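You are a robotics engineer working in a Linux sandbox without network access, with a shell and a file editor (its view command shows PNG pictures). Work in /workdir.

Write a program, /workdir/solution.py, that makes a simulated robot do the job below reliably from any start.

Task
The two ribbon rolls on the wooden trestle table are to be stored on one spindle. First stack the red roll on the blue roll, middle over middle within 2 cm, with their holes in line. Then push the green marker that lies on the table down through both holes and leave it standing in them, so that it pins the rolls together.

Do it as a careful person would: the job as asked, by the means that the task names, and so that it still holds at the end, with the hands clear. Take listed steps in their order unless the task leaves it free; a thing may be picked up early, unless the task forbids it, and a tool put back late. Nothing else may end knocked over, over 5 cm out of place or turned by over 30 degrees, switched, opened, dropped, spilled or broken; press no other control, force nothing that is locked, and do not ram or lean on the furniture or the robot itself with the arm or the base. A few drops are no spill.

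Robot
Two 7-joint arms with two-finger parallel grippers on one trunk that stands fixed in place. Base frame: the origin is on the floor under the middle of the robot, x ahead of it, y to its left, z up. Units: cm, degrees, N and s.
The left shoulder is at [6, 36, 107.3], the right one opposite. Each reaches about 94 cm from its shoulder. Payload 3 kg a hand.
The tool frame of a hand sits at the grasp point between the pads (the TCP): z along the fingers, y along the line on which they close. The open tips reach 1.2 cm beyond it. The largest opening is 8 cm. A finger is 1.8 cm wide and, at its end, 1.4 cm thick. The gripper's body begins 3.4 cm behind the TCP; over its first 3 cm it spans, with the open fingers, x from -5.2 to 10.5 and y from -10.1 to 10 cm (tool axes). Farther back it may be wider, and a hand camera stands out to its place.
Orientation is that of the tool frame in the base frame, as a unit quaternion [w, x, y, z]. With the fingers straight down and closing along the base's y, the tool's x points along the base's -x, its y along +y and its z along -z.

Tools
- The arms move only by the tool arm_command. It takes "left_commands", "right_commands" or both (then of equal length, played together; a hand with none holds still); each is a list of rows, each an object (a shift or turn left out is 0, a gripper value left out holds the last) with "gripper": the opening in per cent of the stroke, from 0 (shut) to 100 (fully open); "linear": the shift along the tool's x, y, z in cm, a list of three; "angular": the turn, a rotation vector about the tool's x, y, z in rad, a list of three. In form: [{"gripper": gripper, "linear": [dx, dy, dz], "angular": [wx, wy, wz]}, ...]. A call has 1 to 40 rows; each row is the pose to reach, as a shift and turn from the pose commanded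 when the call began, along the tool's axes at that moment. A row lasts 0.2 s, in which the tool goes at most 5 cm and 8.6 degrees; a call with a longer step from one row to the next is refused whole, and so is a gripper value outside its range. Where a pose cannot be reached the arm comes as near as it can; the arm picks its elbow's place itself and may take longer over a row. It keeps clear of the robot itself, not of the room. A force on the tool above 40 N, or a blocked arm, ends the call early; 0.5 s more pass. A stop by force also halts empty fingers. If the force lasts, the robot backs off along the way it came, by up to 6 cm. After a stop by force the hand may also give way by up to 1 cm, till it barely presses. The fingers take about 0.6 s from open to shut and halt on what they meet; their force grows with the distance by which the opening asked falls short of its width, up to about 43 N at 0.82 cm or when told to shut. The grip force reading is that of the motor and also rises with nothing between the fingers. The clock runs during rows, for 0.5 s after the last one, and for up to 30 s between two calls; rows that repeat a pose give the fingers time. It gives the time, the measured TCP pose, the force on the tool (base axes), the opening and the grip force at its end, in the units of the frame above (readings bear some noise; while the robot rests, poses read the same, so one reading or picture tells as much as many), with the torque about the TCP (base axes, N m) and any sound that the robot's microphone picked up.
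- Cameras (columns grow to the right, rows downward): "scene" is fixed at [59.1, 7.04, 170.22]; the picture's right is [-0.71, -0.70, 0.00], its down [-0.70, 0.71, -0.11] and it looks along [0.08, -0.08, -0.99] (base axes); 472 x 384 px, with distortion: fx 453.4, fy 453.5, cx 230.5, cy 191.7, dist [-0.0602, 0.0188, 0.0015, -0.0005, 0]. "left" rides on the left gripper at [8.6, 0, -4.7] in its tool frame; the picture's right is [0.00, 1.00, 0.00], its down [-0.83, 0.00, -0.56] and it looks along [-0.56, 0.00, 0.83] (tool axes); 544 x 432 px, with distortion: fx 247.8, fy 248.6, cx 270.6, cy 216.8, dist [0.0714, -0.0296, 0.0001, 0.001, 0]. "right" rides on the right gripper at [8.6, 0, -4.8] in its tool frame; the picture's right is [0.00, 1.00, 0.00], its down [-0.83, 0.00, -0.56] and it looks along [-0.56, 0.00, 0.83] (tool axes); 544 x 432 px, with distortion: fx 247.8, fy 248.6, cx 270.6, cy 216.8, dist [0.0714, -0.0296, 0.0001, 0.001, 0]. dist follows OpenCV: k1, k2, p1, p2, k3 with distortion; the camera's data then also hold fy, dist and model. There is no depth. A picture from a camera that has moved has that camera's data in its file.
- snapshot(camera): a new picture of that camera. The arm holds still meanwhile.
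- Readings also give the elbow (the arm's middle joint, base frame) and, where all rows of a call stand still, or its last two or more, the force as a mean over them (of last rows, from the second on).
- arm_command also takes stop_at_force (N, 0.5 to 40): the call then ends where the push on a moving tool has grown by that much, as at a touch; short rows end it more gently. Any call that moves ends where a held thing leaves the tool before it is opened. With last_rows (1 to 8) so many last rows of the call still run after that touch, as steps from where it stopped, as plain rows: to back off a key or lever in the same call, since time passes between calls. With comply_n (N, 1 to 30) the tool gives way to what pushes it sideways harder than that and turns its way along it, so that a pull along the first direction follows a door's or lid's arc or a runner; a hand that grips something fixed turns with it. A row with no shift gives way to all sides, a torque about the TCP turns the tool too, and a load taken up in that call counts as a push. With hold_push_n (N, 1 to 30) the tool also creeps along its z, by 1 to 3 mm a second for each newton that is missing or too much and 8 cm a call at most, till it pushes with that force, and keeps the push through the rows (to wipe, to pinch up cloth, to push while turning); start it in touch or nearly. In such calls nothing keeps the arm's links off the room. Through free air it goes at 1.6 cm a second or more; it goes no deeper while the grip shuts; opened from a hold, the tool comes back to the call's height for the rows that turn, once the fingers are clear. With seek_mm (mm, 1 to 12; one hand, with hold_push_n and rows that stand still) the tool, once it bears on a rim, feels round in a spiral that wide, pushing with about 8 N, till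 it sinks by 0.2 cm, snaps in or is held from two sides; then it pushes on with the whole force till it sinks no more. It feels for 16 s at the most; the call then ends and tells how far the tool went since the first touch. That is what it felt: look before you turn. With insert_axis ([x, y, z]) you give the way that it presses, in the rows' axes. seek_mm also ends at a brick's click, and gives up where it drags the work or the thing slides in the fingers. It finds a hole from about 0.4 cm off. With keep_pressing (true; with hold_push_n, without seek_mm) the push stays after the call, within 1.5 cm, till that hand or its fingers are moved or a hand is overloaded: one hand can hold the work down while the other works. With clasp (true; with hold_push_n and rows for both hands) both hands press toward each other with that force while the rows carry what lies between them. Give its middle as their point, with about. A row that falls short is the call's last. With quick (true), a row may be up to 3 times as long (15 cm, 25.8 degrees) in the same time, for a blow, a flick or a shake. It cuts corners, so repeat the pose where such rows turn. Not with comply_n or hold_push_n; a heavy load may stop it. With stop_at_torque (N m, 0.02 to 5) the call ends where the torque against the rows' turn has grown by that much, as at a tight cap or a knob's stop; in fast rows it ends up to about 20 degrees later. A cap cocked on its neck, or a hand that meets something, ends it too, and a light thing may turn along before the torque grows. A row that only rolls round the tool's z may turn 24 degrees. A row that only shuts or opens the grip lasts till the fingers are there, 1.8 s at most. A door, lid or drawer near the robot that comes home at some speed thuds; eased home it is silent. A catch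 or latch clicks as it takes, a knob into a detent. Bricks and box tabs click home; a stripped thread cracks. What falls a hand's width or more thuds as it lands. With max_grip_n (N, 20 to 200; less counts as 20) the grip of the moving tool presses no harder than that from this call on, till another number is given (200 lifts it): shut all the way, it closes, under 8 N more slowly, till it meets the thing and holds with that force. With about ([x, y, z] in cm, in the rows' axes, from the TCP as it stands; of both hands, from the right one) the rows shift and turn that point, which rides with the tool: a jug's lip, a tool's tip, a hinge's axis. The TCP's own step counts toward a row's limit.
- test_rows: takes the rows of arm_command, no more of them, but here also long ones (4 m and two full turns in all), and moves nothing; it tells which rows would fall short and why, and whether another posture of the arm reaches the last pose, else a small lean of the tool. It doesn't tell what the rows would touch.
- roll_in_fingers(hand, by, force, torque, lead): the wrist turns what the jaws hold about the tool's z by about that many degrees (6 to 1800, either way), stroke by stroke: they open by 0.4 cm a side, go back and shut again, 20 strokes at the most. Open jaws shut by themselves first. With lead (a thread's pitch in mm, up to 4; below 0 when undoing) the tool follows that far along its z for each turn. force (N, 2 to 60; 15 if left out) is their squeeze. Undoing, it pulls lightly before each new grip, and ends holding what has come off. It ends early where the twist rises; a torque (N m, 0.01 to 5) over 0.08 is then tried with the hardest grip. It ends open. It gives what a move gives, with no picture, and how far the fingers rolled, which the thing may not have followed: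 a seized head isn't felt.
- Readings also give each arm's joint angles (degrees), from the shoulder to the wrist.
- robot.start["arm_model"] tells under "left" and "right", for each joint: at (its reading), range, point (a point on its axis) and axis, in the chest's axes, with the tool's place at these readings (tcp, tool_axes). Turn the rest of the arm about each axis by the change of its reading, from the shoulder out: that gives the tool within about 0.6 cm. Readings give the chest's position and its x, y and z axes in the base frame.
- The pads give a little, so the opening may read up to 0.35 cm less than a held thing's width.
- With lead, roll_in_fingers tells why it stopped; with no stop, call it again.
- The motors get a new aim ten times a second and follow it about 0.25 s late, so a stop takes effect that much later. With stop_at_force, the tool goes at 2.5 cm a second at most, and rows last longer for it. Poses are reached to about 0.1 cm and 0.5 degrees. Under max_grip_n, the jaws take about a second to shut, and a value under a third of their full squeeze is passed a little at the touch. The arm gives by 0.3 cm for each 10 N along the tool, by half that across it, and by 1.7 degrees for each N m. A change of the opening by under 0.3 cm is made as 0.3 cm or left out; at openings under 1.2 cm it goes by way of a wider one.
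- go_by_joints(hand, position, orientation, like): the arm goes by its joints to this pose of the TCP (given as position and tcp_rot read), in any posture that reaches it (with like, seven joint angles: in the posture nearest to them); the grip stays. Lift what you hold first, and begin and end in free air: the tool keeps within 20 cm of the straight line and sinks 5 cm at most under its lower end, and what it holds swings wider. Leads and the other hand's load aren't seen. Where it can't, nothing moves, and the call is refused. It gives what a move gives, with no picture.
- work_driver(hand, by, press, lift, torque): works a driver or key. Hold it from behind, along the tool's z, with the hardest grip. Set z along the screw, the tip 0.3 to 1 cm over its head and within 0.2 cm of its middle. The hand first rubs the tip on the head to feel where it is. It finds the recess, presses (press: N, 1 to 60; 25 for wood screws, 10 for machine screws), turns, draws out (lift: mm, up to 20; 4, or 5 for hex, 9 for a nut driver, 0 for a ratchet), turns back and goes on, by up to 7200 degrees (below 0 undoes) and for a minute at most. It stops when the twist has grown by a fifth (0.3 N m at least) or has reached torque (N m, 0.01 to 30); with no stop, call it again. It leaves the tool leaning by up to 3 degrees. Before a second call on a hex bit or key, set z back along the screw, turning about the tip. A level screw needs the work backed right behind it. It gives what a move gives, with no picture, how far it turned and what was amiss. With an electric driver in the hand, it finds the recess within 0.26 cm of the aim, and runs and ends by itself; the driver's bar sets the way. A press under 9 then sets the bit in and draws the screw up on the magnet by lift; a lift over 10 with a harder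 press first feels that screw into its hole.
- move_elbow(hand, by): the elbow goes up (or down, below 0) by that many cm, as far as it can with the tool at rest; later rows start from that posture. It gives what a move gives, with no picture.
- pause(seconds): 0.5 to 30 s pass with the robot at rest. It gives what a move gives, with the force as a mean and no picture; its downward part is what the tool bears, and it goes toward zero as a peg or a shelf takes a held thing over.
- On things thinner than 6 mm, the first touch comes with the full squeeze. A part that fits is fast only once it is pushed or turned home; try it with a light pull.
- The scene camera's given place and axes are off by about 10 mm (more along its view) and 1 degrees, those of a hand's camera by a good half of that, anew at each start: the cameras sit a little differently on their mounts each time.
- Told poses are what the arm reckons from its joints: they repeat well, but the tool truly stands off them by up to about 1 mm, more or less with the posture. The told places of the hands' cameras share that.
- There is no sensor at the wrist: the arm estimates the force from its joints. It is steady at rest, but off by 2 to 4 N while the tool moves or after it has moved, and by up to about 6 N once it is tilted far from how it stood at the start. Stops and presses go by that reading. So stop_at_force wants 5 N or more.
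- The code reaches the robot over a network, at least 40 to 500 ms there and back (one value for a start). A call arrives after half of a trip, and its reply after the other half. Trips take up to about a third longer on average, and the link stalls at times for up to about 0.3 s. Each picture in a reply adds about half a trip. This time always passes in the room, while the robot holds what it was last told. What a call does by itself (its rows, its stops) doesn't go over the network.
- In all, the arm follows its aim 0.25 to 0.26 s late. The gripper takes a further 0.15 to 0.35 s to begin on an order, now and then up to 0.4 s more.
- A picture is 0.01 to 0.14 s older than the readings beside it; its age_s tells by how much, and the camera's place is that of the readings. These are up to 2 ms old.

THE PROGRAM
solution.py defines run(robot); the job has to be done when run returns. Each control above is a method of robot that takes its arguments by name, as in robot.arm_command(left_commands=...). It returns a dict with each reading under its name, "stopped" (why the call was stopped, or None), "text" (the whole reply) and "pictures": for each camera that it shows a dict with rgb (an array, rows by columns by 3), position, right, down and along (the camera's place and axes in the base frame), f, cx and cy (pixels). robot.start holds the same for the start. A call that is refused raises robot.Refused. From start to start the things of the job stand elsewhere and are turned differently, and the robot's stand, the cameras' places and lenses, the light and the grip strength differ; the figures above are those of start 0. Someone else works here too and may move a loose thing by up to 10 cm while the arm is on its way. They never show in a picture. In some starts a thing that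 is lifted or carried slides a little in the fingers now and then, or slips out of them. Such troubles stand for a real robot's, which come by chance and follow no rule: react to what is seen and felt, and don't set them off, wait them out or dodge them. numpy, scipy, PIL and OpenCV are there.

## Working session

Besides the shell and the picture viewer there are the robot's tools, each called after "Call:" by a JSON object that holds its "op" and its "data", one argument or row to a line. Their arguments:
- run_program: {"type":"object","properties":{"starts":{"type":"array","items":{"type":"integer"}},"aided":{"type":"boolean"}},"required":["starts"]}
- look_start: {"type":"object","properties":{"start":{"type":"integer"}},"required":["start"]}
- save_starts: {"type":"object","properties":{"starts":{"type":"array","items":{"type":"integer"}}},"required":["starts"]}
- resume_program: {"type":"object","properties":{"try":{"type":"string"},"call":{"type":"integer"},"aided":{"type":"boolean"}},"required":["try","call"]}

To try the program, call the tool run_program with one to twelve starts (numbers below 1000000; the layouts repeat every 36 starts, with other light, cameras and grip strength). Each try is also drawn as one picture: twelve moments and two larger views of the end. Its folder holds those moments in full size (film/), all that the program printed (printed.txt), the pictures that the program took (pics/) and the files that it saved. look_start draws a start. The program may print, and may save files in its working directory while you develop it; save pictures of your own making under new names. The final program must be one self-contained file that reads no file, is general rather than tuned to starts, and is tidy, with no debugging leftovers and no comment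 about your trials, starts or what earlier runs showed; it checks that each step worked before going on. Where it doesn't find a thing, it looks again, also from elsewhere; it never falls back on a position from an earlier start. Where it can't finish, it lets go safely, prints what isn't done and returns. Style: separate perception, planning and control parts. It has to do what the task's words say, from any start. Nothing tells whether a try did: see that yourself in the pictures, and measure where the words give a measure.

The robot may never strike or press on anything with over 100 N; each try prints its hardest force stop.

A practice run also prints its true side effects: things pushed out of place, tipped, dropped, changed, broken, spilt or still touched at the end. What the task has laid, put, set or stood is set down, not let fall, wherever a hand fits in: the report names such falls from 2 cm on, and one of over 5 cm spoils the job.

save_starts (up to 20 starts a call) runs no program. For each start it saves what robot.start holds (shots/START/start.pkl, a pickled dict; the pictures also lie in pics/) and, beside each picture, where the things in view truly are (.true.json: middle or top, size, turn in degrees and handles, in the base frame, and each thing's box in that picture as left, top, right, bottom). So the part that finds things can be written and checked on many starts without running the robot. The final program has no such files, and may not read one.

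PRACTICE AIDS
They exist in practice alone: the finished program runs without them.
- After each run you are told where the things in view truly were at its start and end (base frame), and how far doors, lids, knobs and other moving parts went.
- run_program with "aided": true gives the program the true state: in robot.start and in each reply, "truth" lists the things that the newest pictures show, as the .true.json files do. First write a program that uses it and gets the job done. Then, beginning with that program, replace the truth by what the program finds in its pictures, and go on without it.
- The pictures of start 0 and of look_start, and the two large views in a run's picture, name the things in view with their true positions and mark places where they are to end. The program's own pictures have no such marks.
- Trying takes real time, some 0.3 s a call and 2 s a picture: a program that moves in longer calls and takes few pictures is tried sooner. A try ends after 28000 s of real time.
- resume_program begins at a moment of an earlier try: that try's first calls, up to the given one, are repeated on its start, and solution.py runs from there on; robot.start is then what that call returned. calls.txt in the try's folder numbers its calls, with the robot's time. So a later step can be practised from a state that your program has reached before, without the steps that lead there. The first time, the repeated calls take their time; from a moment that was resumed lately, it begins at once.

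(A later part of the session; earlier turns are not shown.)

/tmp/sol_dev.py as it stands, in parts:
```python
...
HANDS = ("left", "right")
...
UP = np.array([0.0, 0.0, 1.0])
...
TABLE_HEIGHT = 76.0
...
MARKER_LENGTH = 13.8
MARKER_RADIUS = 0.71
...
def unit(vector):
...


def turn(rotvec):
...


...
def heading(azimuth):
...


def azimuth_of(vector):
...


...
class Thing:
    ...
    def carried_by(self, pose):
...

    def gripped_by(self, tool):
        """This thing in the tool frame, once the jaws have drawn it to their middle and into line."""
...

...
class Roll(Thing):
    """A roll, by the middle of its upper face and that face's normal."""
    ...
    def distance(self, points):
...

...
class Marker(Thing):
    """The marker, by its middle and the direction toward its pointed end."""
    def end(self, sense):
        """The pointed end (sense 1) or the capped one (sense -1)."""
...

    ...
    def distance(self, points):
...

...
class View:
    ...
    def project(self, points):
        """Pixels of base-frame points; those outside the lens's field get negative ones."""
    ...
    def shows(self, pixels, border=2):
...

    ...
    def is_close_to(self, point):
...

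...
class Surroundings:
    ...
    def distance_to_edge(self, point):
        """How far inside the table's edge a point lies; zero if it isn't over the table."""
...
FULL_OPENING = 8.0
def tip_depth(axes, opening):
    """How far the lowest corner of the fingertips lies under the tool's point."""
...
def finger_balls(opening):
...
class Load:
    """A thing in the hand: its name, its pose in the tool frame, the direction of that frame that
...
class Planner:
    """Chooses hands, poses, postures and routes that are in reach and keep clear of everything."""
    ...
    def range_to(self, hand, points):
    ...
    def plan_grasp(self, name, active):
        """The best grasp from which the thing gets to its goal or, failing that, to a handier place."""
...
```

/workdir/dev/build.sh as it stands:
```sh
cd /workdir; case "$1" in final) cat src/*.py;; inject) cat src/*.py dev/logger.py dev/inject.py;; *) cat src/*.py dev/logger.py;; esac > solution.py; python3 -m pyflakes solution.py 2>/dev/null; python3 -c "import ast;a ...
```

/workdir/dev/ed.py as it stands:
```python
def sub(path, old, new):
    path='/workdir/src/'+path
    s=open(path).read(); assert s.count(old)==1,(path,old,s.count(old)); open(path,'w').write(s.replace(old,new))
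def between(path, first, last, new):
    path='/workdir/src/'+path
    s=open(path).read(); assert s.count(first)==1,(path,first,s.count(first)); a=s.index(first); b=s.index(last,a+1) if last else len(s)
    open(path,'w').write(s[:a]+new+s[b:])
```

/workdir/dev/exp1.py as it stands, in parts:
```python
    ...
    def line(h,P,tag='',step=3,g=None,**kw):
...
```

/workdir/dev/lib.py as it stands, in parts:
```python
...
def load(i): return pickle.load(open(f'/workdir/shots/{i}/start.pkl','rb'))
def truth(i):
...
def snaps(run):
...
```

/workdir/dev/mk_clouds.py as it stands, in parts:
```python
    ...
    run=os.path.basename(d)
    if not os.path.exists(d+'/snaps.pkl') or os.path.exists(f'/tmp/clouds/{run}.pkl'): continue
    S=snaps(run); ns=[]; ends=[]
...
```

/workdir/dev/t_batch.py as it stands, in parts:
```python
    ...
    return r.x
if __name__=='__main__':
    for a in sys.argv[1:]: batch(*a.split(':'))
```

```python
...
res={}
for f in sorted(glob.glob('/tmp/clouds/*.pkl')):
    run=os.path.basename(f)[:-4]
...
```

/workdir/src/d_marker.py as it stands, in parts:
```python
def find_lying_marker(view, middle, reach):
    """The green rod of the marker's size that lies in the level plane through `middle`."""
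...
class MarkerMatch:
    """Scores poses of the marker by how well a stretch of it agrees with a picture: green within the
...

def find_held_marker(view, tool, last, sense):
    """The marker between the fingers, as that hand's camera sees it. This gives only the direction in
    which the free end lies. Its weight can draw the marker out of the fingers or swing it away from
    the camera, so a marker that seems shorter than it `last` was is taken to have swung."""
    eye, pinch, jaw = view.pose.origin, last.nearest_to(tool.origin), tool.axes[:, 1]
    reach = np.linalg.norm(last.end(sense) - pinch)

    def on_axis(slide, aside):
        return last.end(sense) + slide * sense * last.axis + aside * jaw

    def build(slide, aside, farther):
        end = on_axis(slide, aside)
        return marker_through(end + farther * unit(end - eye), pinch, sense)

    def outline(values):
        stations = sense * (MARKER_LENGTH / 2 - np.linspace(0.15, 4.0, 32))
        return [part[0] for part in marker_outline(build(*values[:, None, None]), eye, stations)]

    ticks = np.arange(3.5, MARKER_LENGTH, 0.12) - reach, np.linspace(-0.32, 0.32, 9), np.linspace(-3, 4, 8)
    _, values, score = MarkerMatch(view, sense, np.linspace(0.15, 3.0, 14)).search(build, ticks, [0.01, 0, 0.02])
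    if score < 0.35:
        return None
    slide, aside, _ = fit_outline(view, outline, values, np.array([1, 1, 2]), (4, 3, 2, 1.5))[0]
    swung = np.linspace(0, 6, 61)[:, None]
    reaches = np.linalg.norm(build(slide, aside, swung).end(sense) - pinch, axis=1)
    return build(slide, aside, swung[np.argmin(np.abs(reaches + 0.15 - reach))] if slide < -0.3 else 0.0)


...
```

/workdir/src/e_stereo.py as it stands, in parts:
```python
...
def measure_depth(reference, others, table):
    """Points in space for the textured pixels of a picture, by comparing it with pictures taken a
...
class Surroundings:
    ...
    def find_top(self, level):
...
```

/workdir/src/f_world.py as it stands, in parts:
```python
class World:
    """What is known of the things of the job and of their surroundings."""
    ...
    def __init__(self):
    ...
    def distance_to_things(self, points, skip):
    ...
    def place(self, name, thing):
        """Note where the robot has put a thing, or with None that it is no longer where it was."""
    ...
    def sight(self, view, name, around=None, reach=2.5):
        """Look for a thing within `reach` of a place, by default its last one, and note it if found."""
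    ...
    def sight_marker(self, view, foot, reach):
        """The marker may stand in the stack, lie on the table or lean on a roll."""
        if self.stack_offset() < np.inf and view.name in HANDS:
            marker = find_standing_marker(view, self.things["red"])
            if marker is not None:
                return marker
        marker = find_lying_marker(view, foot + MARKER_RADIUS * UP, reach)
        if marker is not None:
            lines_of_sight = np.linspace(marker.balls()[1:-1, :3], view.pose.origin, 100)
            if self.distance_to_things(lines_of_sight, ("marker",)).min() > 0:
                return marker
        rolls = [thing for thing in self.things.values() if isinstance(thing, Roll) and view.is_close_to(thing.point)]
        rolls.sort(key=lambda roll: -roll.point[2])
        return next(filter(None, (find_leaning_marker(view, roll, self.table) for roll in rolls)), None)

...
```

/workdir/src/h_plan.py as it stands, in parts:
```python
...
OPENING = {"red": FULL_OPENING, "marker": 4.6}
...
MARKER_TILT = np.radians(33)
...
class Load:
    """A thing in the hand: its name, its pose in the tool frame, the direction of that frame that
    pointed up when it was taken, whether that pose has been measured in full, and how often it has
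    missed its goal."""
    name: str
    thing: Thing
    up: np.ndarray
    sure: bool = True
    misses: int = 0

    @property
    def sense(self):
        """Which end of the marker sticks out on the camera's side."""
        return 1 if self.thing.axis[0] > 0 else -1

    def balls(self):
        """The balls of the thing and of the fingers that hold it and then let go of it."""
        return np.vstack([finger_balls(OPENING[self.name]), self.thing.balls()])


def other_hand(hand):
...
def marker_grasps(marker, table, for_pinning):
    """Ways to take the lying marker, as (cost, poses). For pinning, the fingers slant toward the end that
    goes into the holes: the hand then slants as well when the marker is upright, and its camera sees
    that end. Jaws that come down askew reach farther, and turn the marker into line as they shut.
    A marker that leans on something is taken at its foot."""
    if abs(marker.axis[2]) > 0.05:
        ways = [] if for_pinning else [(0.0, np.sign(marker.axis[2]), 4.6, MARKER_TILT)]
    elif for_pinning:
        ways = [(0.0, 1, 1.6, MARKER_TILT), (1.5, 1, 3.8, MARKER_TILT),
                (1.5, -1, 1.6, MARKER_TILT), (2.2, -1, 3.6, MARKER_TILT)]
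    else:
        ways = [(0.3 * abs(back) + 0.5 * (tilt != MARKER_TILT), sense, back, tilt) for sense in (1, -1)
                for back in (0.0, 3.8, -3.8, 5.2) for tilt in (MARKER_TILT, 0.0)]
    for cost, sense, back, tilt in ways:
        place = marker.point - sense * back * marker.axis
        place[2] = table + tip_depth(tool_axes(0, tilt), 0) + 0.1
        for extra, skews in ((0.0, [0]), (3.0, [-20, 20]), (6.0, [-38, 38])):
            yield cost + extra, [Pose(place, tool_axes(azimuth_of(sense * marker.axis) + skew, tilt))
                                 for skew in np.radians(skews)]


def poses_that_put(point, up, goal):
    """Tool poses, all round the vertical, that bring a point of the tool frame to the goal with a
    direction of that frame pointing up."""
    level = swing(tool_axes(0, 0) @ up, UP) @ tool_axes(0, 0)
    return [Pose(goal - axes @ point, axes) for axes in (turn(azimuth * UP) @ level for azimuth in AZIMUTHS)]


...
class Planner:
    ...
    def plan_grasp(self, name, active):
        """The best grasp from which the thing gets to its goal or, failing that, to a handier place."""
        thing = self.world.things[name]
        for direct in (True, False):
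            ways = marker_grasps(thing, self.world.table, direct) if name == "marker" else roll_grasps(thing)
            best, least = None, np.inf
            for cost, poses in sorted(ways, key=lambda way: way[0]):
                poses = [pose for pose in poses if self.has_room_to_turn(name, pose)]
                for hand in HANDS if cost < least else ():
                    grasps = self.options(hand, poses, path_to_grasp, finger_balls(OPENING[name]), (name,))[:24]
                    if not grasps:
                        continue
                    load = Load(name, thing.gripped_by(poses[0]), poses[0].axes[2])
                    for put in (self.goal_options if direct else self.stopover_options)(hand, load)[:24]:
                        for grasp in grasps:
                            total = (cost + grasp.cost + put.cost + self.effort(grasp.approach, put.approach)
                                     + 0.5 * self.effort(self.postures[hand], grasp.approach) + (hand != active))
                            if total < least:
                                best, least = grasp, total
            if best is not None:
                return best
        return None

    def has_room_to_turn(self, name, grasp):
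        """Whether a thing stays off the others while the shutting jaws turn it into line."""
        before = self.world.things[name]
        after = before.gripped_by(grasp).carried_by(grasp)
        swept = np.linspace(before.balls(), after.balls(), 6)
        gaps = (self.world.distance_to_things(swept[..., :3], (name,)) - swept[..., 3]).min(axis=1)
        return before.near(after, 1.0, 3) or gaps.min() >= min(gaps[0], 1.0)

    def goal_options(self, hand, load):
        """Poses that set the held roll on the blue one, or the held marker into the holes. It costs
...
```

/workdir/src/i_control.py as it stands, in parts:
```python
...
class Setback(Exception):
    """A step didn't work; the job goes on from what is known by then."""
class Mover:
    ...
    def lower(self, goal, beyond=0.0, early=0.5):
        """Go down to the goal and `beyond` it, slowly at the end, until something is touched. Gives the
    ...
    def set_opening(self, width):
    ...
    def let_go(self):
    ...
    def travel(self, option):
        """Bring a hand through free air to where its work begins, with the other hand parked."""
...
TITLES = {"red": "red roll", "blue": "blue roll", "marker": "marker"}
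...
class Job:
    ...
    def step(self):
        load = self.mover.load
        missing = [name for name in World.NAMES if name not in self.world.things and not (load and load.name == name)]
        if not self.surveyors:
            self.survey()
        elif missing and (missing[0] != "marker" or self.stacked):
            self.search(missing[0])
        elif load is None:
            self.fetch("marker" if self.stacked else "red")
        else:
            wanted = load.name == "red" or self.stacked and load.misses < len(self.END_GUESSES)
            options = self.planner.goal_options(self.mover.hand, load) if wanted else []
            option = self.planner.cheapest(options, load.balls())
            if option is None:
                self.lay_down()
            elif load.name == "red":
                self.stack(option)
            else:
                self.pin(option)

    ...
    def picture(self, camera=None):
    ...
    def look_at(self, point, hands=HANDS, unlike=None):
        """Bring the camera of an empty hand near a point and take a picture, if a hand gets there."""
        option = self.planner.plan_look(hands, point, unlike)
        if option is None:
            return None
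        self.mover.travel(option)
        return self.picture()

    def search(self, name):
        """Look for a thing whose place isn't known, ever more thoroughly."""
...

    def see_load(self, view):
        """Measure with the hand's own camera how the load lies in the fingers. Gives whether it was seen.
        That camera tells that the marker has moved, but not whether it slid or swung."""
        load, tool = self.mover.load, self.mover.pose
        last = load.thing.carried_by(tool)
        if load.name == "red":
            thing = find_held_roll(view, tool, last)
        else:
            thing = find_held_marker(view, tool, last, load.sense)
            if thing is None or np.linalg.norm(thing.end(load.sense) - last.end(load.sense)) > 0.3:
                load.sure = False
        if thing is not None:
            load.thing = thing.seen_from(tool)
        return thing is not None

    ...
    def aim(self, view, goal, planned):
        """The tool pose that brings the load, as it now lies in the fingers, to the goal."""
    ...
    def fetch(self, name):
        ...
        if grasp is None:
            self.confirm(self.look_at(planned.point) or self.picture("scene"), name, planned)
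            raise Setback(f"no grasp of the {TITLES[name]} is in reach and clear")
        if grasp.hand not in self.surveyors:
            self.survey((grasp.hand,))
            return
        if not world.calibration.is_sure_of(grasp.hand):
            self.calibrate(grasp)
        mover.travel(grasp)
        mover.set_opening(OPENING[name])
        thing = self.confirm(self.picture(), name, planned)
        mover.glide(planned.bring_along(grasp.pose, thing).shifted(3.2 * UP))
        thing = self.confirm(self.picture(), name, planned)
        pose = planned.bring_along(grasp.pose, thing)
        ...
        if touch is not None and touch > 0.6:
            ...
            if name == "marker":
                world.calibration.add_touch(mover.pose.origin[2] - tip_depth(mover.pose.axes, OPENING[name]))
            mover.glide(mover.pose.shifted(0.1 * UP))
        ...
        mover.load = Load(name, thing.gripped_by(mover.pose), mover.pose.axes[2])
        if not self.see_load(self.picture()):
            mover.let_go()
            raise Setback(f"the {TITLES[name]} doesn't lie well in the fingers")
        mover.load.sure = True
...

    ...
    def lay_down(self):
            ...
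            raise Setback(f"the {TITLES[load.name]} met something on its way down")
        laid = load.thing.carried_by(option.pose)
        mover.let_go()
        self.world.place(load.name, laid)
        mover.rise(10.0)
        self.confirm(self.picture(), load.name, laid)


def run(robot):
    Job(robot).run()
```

View /workdir/dev/t.png

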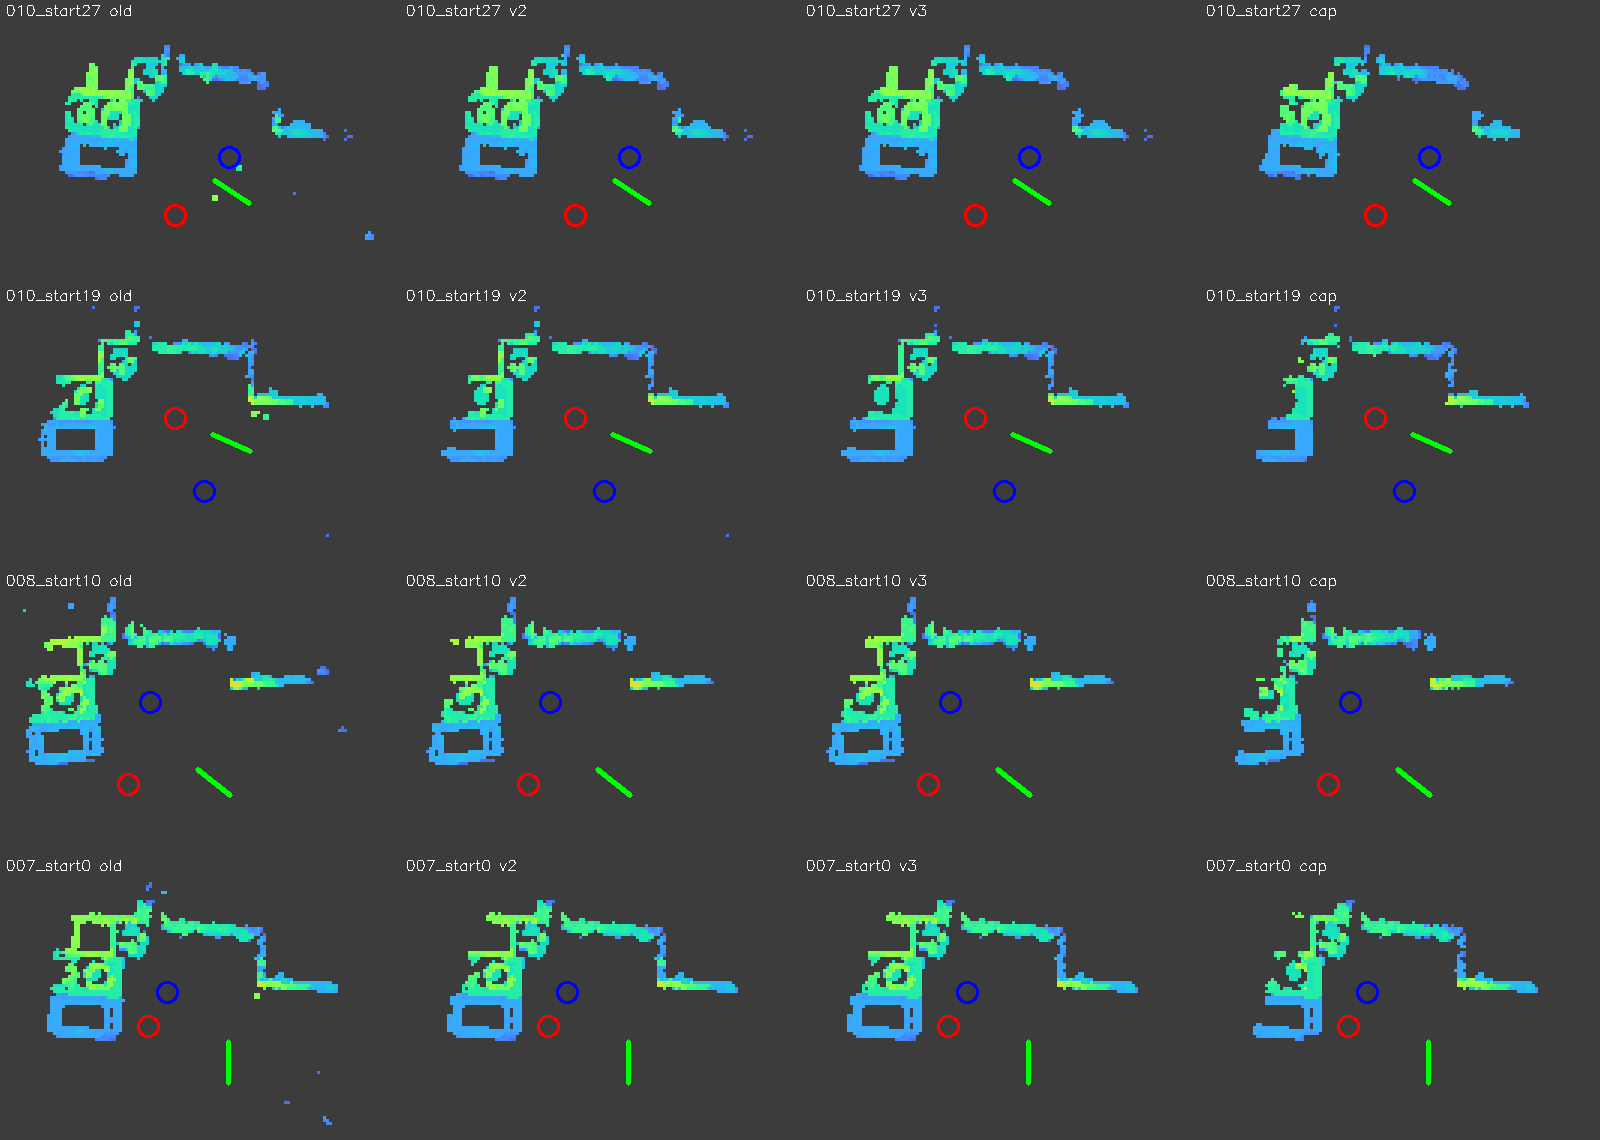

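```bash
cd /workdir/dev && python3 - <<'EOF'
from ed import *
between('e_stereo.py','    def __init__(self):\n        self.covered','    def find_top','''    def __init__(self):
        self.solid = np.zeros(self.SHAPE, bool)
        self.room = np.full(self.SHAPE, 99.0, np.float32)
        self.inland = np.zeros(self.SHAPE[:2])
        self.bare = np.zeros(self.SHAPE[:2], bool)
        self.table = TABLE_HEIGHT

    def add(self, clouds, table):
        """Take in the points and areas that the pictures of one survey gave. A body counts only if some
        part of it shows in three pictures: a false match doesn't."""
        def around(area):
            return 27 * ndimage.uniform_filter(area, 3)

        total, votes = np.zeros((2, *self.SHAPE), np.float32)
        for points, areas in clouds:
            on_table = np.abs(points[:, 2] - table) < 2.5
            level = np.median(points[on_table, 2]) if on_table.any() else table
            cells = np.column_stack([points[:, :2] - self.CORNER, points[:, 2] - level + 0.5])
            covered = np.histogramdd(cells, self.SHAPE, [(0, size) for size in self.SHAPE], weights=areas)[0]
            total += covered
            votes += around(covered) > 0.3
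        dense = (total > 0.15) & (around(total) > 2.5)
        self.solid[:, :, 0] |= dense[:, :, 0]
        dense[:, :, :self.LOWEST] = False
        self.solid |= ndimage.binary_propagation(dense & (votes >= 3), np.ones((3, 3, 3)), dense)
        levels = np.arange(self.SHAPE[2])
        heights = ndimage.grey_closing((self.solid * levels).max(axis=2), size=7)[..., None]
        if heights.any():
            self.room = ndimage.distance_transform_edt((levels > heights) | (heights == 0)) - 0.5
        self.table = table
        self.find_top(self.solid[:, :, 0])

''')
between('f_world.py','        clouds = [measure_depth','    def sight(','''        clouds = []
        for before, view, after in zip(views, views[1:], views[2:]):
            points, areas = measure_depth(view, (before, after), self.table)
            other = (self.distance_to_things(points - 1.5 * UP, ()) > 1.5) | (points[:, 2] < self.table + 1)
            clouds.append((points[other], areas[other]))
        self.surroundings.add(clouds, self.table)

''')
EOF
cat > t_vote.py <<'EOF'
from lib import *
import sys,time
def build(run):
    s=pickle.load(open(f'/tmp/clouds/{run}.pkl','rb'))[0]
    w=World(); w.things={k:(Marker if k=='marker' else Roll)(*v) for k,v in s['things'].items()}; w.calibration.state[0]=s['table']
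    cl=[]
    for p,a in s['clouds']:
        other=(w.distance_to_things(p-1.5*UP,())>1.5)|(p[:,2]<s['table']+1); cl.append((p[other],a[other]))
    w.surroundings.add(cl,s['table']); return w
def pic(w,label):
    h=(w.surroundings.room<0).sum(2)
    im=cv2.applyColorMap(np.clip(h*7,0,255).astype(np.uint8),cv2.COLORMAP_TURBO); im[h==0]=0; im[(h==0)&(w.surroundings.inland>0)]=70
    im=cv2.resize(im,None,fx=2,fy=2,interpolation=cv2.INTER_NEAREST)
    for k,t in w.things.items():
        p,a=t.point,t.axis
        c={'red':(0,0,255),'blue':(255,0,0),'marker':(0,255,0)}[k]; f=lambda q:(int((q[1]+130)*2),int(q[0]*2))
        cv2.line(im,f(p-7*a),f(p+7*a),c,2) if k=='marker' else cv2.circle(im,f(p),6,c,2)
    im=np.ascontiguousarray(im[90:,140:390][::-1,::-1]); cv2.putText(im,label,(5,175),0,0.4,(255,255,255)); return im
if __name__=='__main__':
    t=time.time(); ims=[pic(build(os.path.basename(f)[:-4]),os.path.basename(f)[:-4]) for f in sorted(glob.glob('/tmp/clouds/*.pkl'))[:30]]; print(time.time()-t)
    cv2.imwrite('t.png',np.vstack([np.hstack(ims[i:i+6]) for i in range(0,30,6)]))
EOF
python3 t_vote.py
```

```text
12.831971883773804
```

View /workdir/dev/t.png

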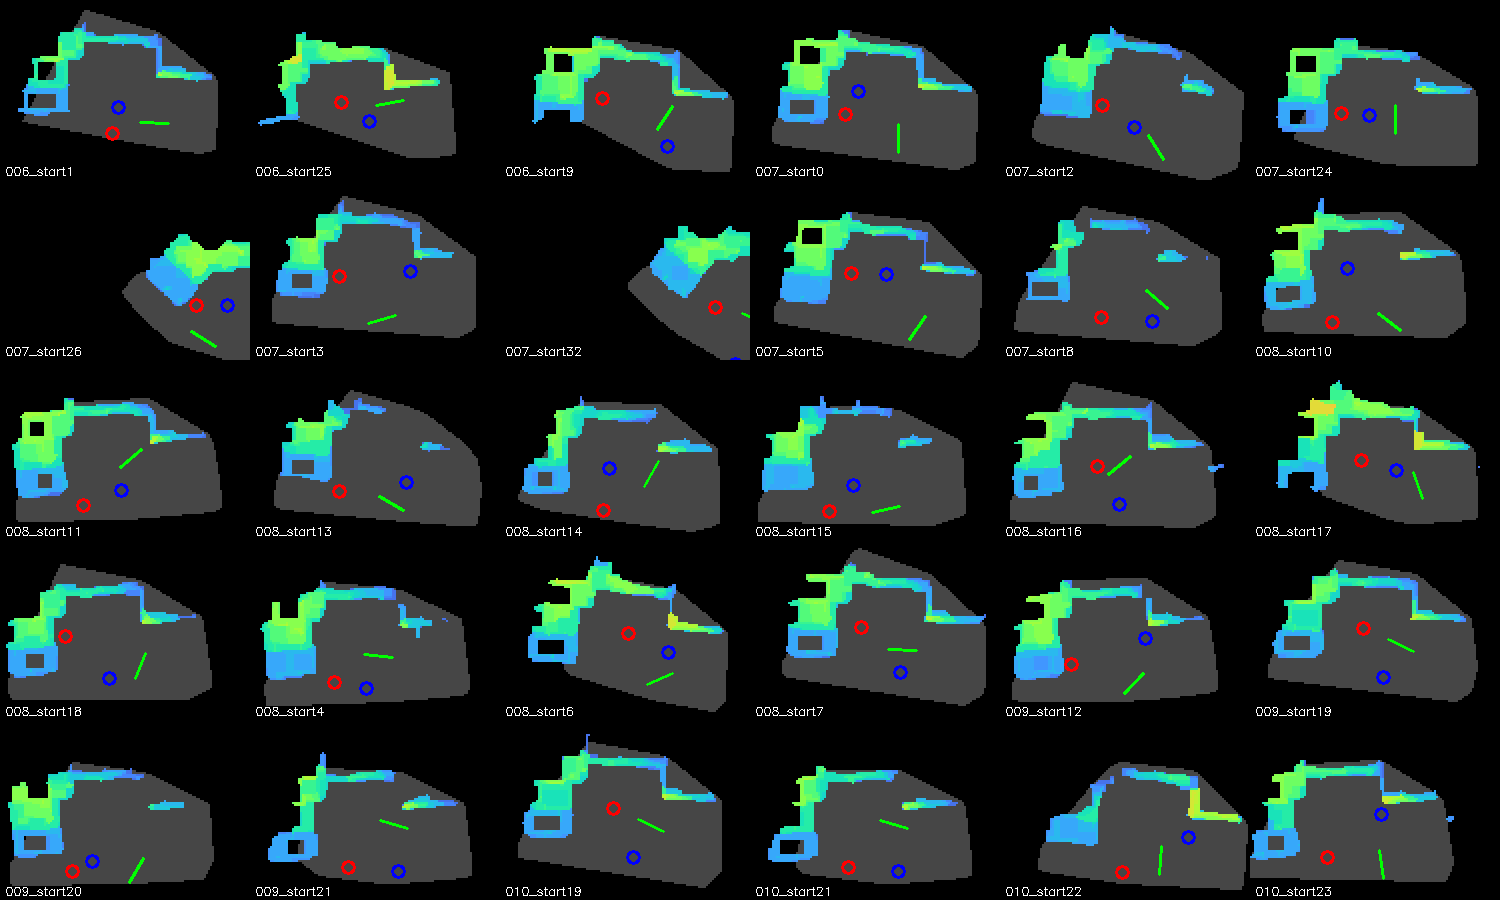

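```bash
cd /workdir/dev && grep " snap " ../runs/008_start13/log.txt | head -9 | cut -c1-14 | tr '\n' ' '; grep " snap " ../runs/008_start6/log.txt | head -9 | cut -c1-14| tr '\n' ' '; python3 - <<'EOF'
import json
for i in (13,6):
  for t in json.load(open(f'/workdir/shots/{i}/pics/000_scene.true.json'))['things']: print(i,t['name'],t['centre'],t['size'],t['yaw'])
EOF
```

```text
7 snap left [( 9 snap left [( 11 snap left [ 13 snap left [ 15 snap left [ 17 snap left [ 19 snap left [ 21 snap left [ 23 snap left [ 7 snap left [( 9 snap left [( 11 snap left [ 13 snap left [ 15 snap left [ 17 snap left [ 19 snap left [ 21 snap left [ 23 snap left [ 13 ribbon roll [69.1, 20.5, 77.2] [6.8, 6.8, 2.4] -128.0
13 ribbon roll [73.5, -13.1, 77.2] [6.8, 6.8, 2.4] 121.0
13 marker [63.1, -5.8, 76.7] [1.7, 13.8, 1.4] 149.0
6 ribbon roll [87.9, 0.7, 77.2] [6.8, 6.8, 2.4] -146.0
6 ribbon roll [78.3, -19.0, 77.2] [6.8, 6.8, 2.4] 130.0
6 marker [65.2, -14.8, 76.7] [1.7, 13.8, 1.4] 23.0
```

```bash
cd /workdir/dev && python3 show.py 3 0.9 008_start13:15,19,23 008_start6:15,19,23
```

```text
(no output)
```

View /workdir/dev/t.png

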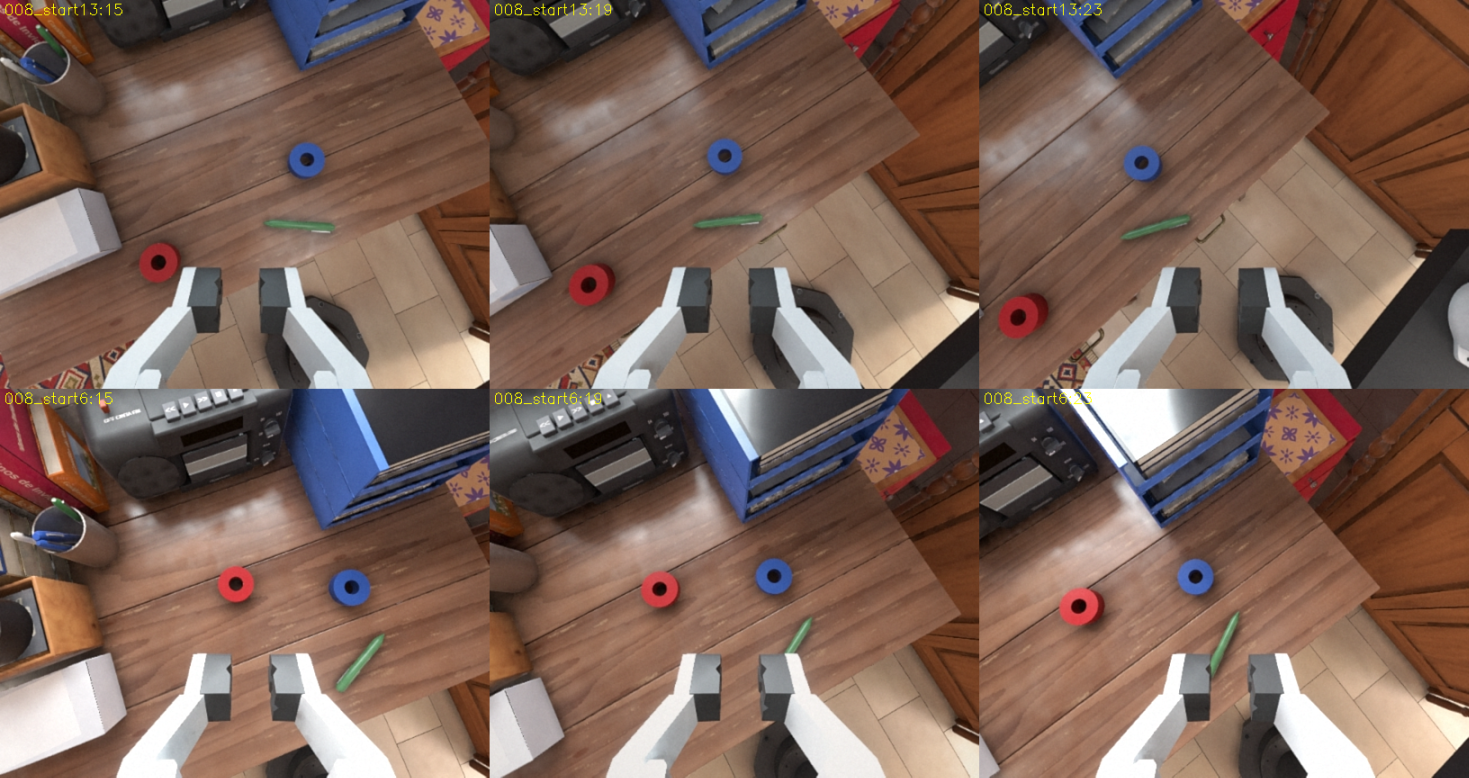

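```bash
cd /workdir/dev && python3 - <<'EOF'
from ed import *
sub('d_marker.py','''def find_held_marker(view, tool, last, sense):
    """The marker between the fingers, as that hand's camera sees it. This gives only the direction in
    which the free end lies. Its weight can draw the marker out of the fingers or swing it away from
    the camera, so a marker that seems shorter than it `last` was is taken to have swung."""''','''def find_marker_by_one_end(view, last):
    """The marker close to where it `last` lay, in a picture that shows only one of its ends."""
    senses = [sense for sense in (1, -1) if view.shows(view.project(last.end(sense)), 15)]
    if len(senses) != 1 or abs(last.axis[2]) > 0.8:
        return None
    across = unit(np.cross(UP, last.axis))

    def build(slide, aside, askew):
        return Marker(last.point + slide * last.axis + aside * across, unit(last.axis + askew * across))

    ticks = np.linspace(-1.5, 1.5, 13), np.linspace(-0.8, 0.8, 13), np.linspace(-0.08, 0.08, 5)
    marker, values, score = MarkerMatch(view, senses[0], np.linspace(0.15, 7.0, 20)).search(build, ticks, [0, 0, 0.3])
    return marker if score > 0.6 and abs(values[0]) < 1.2 else None


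def find_held_marker(view, tool, last, sense, lifted):
    """The marker between the fingers, as that hand's camera sees it. This gives only the direction in
    which the free end lies. Its weight can draw a lifted marker out of the fingers or swing it away
    from the camera, so one that seems shorter than it `last` was is taken to have swung."""''')
sub('d_marker.py','''    swung = np.linspace(0, 6, 61)[:, None]
    reaches = np.linalg.norm(build(slide, aside, swung).end(sense) - pinch, axis=1)
    return build(slide, aside, swung[np.argmin(np.abs(reaches + 0.15 - reach))] if slide < -0.3 else 0.0)
''','''    swung = np.linspace(0, 6 if lifted and slide < -0.3 else 0, 61)[:, None]
    reaches = np.linalg.norm(build(slide, aside, swung).end(sense) - pinch, axis=1)
    return build(slide, aside, swung[np.argmin(np.abs(reaches + 0.15 - reach))])
''')
sub('f_world.py','''        marker = find_lying_marker(view, foot + MARKER_RADIUS * UP, reach)
''','''        marker = find_lying_marker(view, foot + MARKER_RADIUS * UP, reach)
        if marker is None and "marker" in self.things and view.is_close_to(foot):
            marker = find_marker_by_one_end(view, self.things["marker"])
''')
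sub('h_plan.py','''    def balls(self):
        """The balls of the thing and of the fingers''','''    @property
    def is_workable(self):
        """A marker must slant ahead of the fingers, with its free end far enough out to pass both rolls
        and still in the camera's picture."""
        reach = self.sense * self.thing.axis @ self.thing.point + MARKER_LENGTH / 2
        slant = np.arcsin(self.sense * self.thing.axis[2])
        return self.name == "red" or 6.5 < reach < 11.8 and -0.2 < slant - MARKER_TILT < 0.45

    def balls(self):
        """The balls of the thing and of the fingers''')
sub('i_control.py','''            wanted = load.name == "red" or self.stacked and load.misses < len(self.END_GUESSES)
            options = self.planner.goal_options(self.mover.hand, load) if wanted else []''','''            wanted = load.name == "red" or self.stacked and load.misses < len(self.END_GUESSES)
            options = self.planner.goal_options(self.mover.hand, load) if wanted and load.is_workable else []''')
sub('i_control.py','''    def see_load(self, view):''','''    def see_load(self, view, lifted=True):''')
sub('i_control.py','find_held_marker(view, tool, last, load.sense)','find_held_marker(view, tool, last, load.sense, lifted)')
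sub('i_control.py','''        if not self.see_load(self.picture()):
''','''        if mover.load.is_workable and not self.see_load(self.picture(), lifted=False):
''')
between('i_control.py','''        mover.travel(option)
        touch = mover.lower(option.pose, beyond=1.0, early=1.0)''','        mover.let_go()\n        self.world.place(load.name, laid)','''        laid = load.thing.carried_by(option.pose)
        mover.travel(option)
        pose = self.aim(self.picture(), laid, option.pose) if load.name == "red" else option.pose
        touch = mover.lower(pose, beyond=1.0, early=1.0)
        if touch is not None and touch > 1.5:
            self.planner.blocked.append(pose)
            raise Setback(f"the {TITLES[load.name]} met something on its way down")
''')
EOF
cat t_plan.py; cat t_second.py | head -30
```

```text
from lib import *
import sys,time
for i in range(36):
    s=load(i); r,b,m=truth(i); W=World(); P=Planner(s,W)
    for h in HANDS: P.postures[h]=np.radians(s[h+'_joint angles'])
    W.things={'red':Roll(np.array(r['centre'])+[0,0,1.2],UP),'blue':Roll(np.array(b['centre'])+[0,0,1.2],UP),'marker':Marker(np.array(m['centre']),heading(np.radians(m['yaw']-90)))}
    P.stopover_options=lambda h,l:[]
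    t0=time.time(); pts=np.array([t.point for t in W.things.values()]); ov=P.plan_overview((pts.min(0)+pts.max(0))/2,P.nearest_hand(W.things['red'].point))[0]
    g=P.plan_grasp('red',None); line=f'{i:2d} ov {ov and round(ov.cost,1)} '
    def d(g,name):
        if g is None: return 'RELAY'.ljust(60)
        L=Load(name,W.things[name].seen_from(g.pose),g.pose.axes[2]); o=P.goal_options(g.hand,L)[0]
        return f'{g.hand[0]} t{np.degrees(np.arccos(-g.pose.axes[2,2])):.0f} s{L.sense} c{g.cost:.1f} {np.degrees(g.approach[2:]).round().astype(int)} c{o.cost:.1f} {np.degrees(o.approach[2:]).round().astype(int)}'
    line+=d(g,'red'); W.things['red']=Roll(W.things['blue'].point+2.4*UP,UP)
    line+=' | '+d(P.plan_grasp('marker',g and g.hand),'marker'); print(re.sub(' +',' ',line) if (re:=__import__('re')) else 0,f'{time.time()-t0:.1f}s')
"""does the picture just above the hole show the stack well enough?"""
from lib import *
for d in sorted(glob.glob('/workdir/runs/00[78]*')):
    run=os.path.basename(d)
    if not os.path.exists(d+'/snaps.pkl'): continue
    out=[]
    for s in snaps(run):
        if not(s['load'] and s['load'][0]=='marker') or 'marker' in s['things'] or np.linalg.norm(s['view'].pose.origin-s['pose'].origin)>15 or len(out)>3: continue
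        red=Roll(*s['things']['red']); v=s['view']
        t=[t for t in s['truth'] if t['name']=='ribbon roll' and t['centre'][2]>79]
        r=[fit_roll(v,Roll(p,UP)) for p in ring_candidates(v,red.point,2.5,'red')]
        r=max(r,key=lambda x:x[1]) if r else None
        out.append(f"{s['n']}: "+(f"{r[0].point-t[0]['centre']-[0,0,1.2]} {r[1]:.2f} {int(roll_has_colour(v,r[0],'red'))}" if r and t else 'none'))
    print(run[4:],*out)
```

```bash
cd /workdir/dev && python3 - <<'EOF'
from ed import *
between('h_plan.py','''        reach = self.sense * self.thing.axis @ self.thing.point''','''    def balls(self):
        """The balls of the thing and of''','''        outward = self.sense * self.thing.axis
        reach, slant = outward @ self.thing.point + MARKER_LENGTH / 2, np.arctan2(outward[2], outward[0])
        return self.name == "red" or 6.5 < reach < 11.8 and -0.2 < slant - MARKER_TILT < 0.45

''')
EOF
cat > t_one.py <<'EOF'
from lib import *
for d in sorted(glob.glob('/workdir/runs/00[789]*')+glob.glob('/workdir/runs/010*')):
    run=os.path.basename(d)
    if not os.path.exists(d+'/snaps.pkl'): continue
    k=0
    for s in snaps(run):
        if s['load'] or 'marker' not in s['things'] or s['camera']=='scene': continue
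        last=Marker(*s['things']['marker']); v=s['view']
        if not v.is_close_to(last.point) or sum(v.shows(v.project(last.end(x)),15) for x in (1,-1))!=1: continue
        if find_lying_marker(v,np.append(last.point[:2],76.7),2.5) is not None: continue
        m=find_marker_by_one_end(v,last); t=[t for t in s['truth'] if t['name']=='marker' and t['centre'][0]<96]
        k+=1
        if k<3: print(run,s['n'],last.point,m and m.point,m and round(np.degrees(azimuth_of(m.axis))+90)%180,[(x['centre'],x['yaw']%180,x['tilt']) for x in t])
EOF
python3 t_one.py
```

```text
007_start26 29 [ 55.67 -36.77  76.71] [ 55.49 -36.26  76.71] 148 [([55.5, -36.3, 76.7], 148.0, 0), ([94.4, -48.8, 83.3], 141.0, 19)]
007_start26 33 [ 55.67 -36.77  76.71] None None [([55.5, -36.3, 76.7], 148.0, 0), ([94.4, -48.8, 83.3], 141.0, 19)]
007_start3 46 [65.28 -1.21 76.71] None None [([65.3, -1.2, 76.7], 15.0, 0)]
007_start3 100 [65.19 -1.12 76.69] [65.28 -1.27 76.69] 15 [([65.3, -1.2, 76.7], 15.0, 0)]
008_start11 49 [85.6  -0.17 76.66] [85.65 -0.25 76.66] 42 [([85.7, -0.3, 76.7], 41.0, 0)]
008_start15 78 [60.17 -3.16 76.66] [60.07 -3.01 76.66] 13 [([60.2, -3.0, 76.7], 13.0, 0)]
008_start17 82 [ 72.   -19.03  76.69] [ 71.94 -18.96  76.69] 110 [([72.1, -18.9, 76.7], 110.0, 0)]
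008_start18 31 [72.04 -5.27 76.68] [72.1  -5.33 76.68] 67 [([71.9, -5.3, 76.7], 67.0, 0)]
008_start6 74 [ 65.23 -14.82  76.7 ] [ 65.05 -14.65  76.7 ] 24 [([65.2, -14.8, 76.7], 23.0, 0)]
008_start6 78 [ 65.23 -14.82  76.7 ] [ 65.01 -14.73  76.7 ] 23 [([65.2, -14.8, 76.7], 23.0, 0)]
009_start12 48 [63.37 -1.98 76.67] [63.21 -2.02 76.67] 47 [([63.4, -2.2, 76.7], 47.0, 0)]
009_start12 112 [63.21 -1.93 76.65] None None [([63.4, -2.2, 76.7], 47.0, 0)]
009_start19 35 [ 82.31 -10.51  76.71] [ 82.1  -10.51  76.71] 155 [([82.3, -10.4, 76.7], 156.0, 0)]
010_start19 35 [ 82.33 -10.5   76.71] [ 82.18 -10.43  76.71] 156 [([82.3, -10.4, 76.7], 156.0, 0)]
010_start22 34 [ 65.16 -15.28  76.69] [ 64.85 -15.06  76.69] 88 [([64.9, -15.1, 76.7], 86.0, 0)]
010_start22 80 [ 73.34 -21.04  79.28] [ 73.33 -20.94  79.24] 6 [([73.3, -21.3, 79.3], 9.0, 24)]
010_start23 84 [62.59 -0.98 76.74] None None [([62.7, -0.9, 76.7], 99.0, 0)]
010_start23 101 [65.58 -7.98 76.74] [65.43 -7.86 76.74] 98 [([65.5, -7.9, 76.7], 98.0, 0)]
010_start27 32 [ 71.32 -10.4   76.62] [ 70.71 -11.    76.62] 147 [([70.8, -10.8, 76.7], 146.0, 0)]
010_start27 44 [ 71.32 -10.4   76.62] [ 70.7  -10.93  76.62] 146 [([70.8, -10.8, 76.7], 146.0, 0)]
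```

```bash
cd /workdir/dev && nproc && cat > t_plan.py <<'EOF'
"""random moves of the things: is there a plan?"""
from t_vote import *
import time, multiprocessing as mp
def one(f):
    run=os.path.basename(f)[:-4]; i=int(run.split('start')[1]); rng=np.random.default_rng(i+int(sys.argv[2]))
    s=load(i); W=build(run); P=Planner(s,W); P.postures=dict(P.parking); r,b,m=truth(i); out=[]
    T={'red':Roll(np.array(r['centre'])+[0,0,1.2],UP),'blue':Roll(np.array(b['centre'])+[0,0,1.2],UP),'marker':Marker(np.array(m['centre']),heading(np.radians(m['yaw']-90)))}
    name=sys.argv[1]; n=0
    for _ in range(200):
        W.things=dict(T); t=T[name]
        t=type(t)(t.point+rng.uniform(5,10)*heading(rng.uniform(0,7)),turn(UP*rng.uniform(-.5,.5))@t.axis); B=t.balls()
        if (W.distance_to_things(B[:,:3],(name,))-B[:,3]).min()<1.0 or (W.surroundings.distance(B[:,:3])-B[:,3]).min()<1.0 or min(W.surroundings.distance_to_edge(p) for p in B[:,:3])<1: continue
        W.things[name]=t; res=[]
        for what in (('marker',) if name=='marker' else ('red',) if name=='red' else ('red','marker')):
            if what=='marker': W.things['red']=Roll(W.things['blue'].point+2.4*UP,UP)
            g=P.plan_grasp(what,None)
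            if g is None: res.append('NONE')
            else:
                L=Load(what,W.things[what].gripped_by(g.pose),g.pose.axes[2]); res.append('d' if L.is_workable and P.goal_options(g.hand,L) else 'r')
        out.append(''.join(res)+(f'({t.point[:2]} az{np.degrees(azimuth_of(t.axis)):.0f} th{(W.distance_to_things(B[:,:3],(name,))-B[:,3]).min():.1f} su{(W.surroundings.distance(B[:,:3])-B[:,3]).min():.1f} r{min(P.range_to(h,t.point) for h in HANDS):.0f})' if 'NONE' in res or name=='blue' and res[0]=='r' else ''))
        n+=1
        if n==5: break
    return run[4:]+' '+' '.join(out)
if __name__=='__main__':
    fs={f.split('start')[1]:f for f in sorted(glob.glob('/tmp/clouds/*.pkl'))}
    with mp.Pool(3) as p:
        for l in p.imap(one,list(fs.values())): print(l,flush=True)
EOF
OMP_NUM_THREADS=1 OPENBLAS_NUM_THREADS=1 timeout 560 python3 t_plan.py marker 0
```

```text
2
start1 d d d d d
start25 d d d d d
start9 d d d d d
start0 d d d d d
start2 d d d d d
start24 d d d d d
start26 d d d d d
start3 d d d d d
start32 d d d d d
start5 d d d d d
start8 d d d d d
start10 d d d d d
start11 d d d r d
start13 d d d d d
start14 d d d d d
start15 d d d d d
start16 d d NONE([90.94  2.19] az-77 th23.1 su4.4 r91) d d
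start17 d d d d d
start18 d d d d d
start4 d d d d d
start6 d d d d d
start7 NONE([ 88.23 -11.72] az-77 th14.3 su5.6 r86) d d d d
start12 d d d d d
start19 d d d d d
start20 d d d d d
start21 d d r d d
start22 d d d d d
start23 d d d d d
start27 d d d d d
```

```bash
cd /workdir/dev && python3 - <<'EOF'
from ed import *
sub('h_plan.py','''        ways = [(0.3 * abs(back) + 0.5 * (tilt != MARKER_TILT), sense, back, tilt) for sense in (1, -1)
                for back in (0.0, 3.8, -3.8, 5.2) for tilt in (MARKER_TILT, 0.0)]
''','''        ways = [(0.3 * abs(back) + cost, sense, back, tilt) for sense in (1, -1) for back in (0.0, 3.8, -3.8, 5.2)
                for cost, tilt in ((0.0, MARKER_TILT), (0.5, 0.0), (2.0, np.radians(40)))]
''')
sub('h_plan.py','((0.0, [0]), (3.0, [-20, 20]), (6.0, [-38, 38])):','((0.0, [0]), (3.0, [-20, 20]), (6.0, [-38, 38]), (12.0, [-54, 54])):')
sub('h_plan.py','''def poses_that_put(''','''def opening_for(name, thing, grasp):
    """How far the jaws open for a grasp: wider when they come down askew."""
    return min(OPENING[name] + 5.2 * (thing.axis @ grasp.axes[:, 1]) ** 2, FULL_OPENING)


def poses_that_put(''')
sub('h_plan.py','''                for hand in HANDS if cost < least else ():
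                    grasps = self.options(hand, poses, path_to_grasp, finger_balls(OPENING[name]), (name,))[:24]
''','''                for hand in HANDS if poses and cost < least else ():
                    fingers = finger_balls(opening_for(name, thing, poses[0]))
                    grasps = self.options(hand, poses, path_to_grasp, fingers, (name,))[:24]
''')
sub('h_plan.py','''        gaps = (self.world.distance_to_things(swept[..., :3], (name,)) - swept[..., 3]).min(axis=1)
''','''        gaps = np.minimum(self.world.distance_to_things(swept[..., :3], (name,)),
                          self.world.surroundings.distance(swept[..., :3]))
        gaps = (gaps - swept[..., 3]).min(axis=1)
''')
sub('h_plan.py','Whether a thing stays off the others while','Whether a thing stays off all others while')
sub('i_control.py','''        mover.travel(grasp)
        mover.set_opening(OPENING[name])
''','''        opening = opening_for(name, planned, grasp.pose)
        mover.travel(grasp)
        mover.set_opening(opening)
''')
sub('i_control.py','tip_depth(mover.pose.axes, OPENING[name])','tip_depth(mover.pose.axes, opening)')
sub('i_control.py','''            mover.set_opening(OPENING[name])
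            raise''','''            mover.set_opening(opening)
            raise''')
EOF
cat > t_far.py <<'EOF'
from t_vote import *
import time
for run,pts in (('008_start16',[(90.94,2.19,-77),(93,2,-77),(96,2,-77),(95,0,0),(99,0,0)]),('008_start7',[(88.23,-11.72,-77),(92,-8,-77)]),('010_start19',[(90.6,-15.8,66),(90.6,-15.8,-70)])):
    i=int(run.split('start')[1]); s=load(i); W=build(run); P=Planner(s,W); P.postures=dict(P.parking)
    W.things['red']=Roll(W.things['blue'].point+2.4*UP,UP)
    for x,y,a in pts:
        W.things['marker']=m=Marker(np.array([x,y,76.7]),heading(np.radians(a))); t=time.time()
        g=P.plan_grasp('marker',None)
        print(run,x,y,a,g and (g.hand,g.pose.origin,round(np.degrees(np.arccos(-g.pose.axes[2,2]))),round(np.degrees(np.arcsin(m.axis@g.pose.axes[:,1]))),round(g.cost,1)),round(time.time()-t))
EOF
python3 t_far.py
```

```text
008_start16 90.94 2.19 -77 ('left', array([89.77,  7.26, 77.53]), 40, 38, np.float64(5.3)) 0
008_start16 93 2 -77 None 0
008_start16 96 2 -77 None 0
008_start16 95 0 0 None 0
008_start16 99 0 0 None 0
008_start7 88.23 -11.72 -77 ('right', array([ 87.87, -10.16,  77.55]), 33, 54, np.float64(0.5)) 0
008_start7 92 -8 -77 None 0
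010_start19 90.6 -15.8 66 ('right', array([ 89.95, -17.26,  77.59]), 33, -38, np.float64(7.3)) 0
010_start19 90.6 -15.8 -70 None 0
```

```bash
cd /workdir && sh dev/build.sh && tail -3 solution.py | cut -c1-80
```

```text
        _p('calib', job.world.calibration.state[0], job.world.calibration.state[
        s = job.world.surroundings
        pickle.dump(dict(snaps=_snaps, room=s and (s.room < 0).sum(2).astype(np.
```

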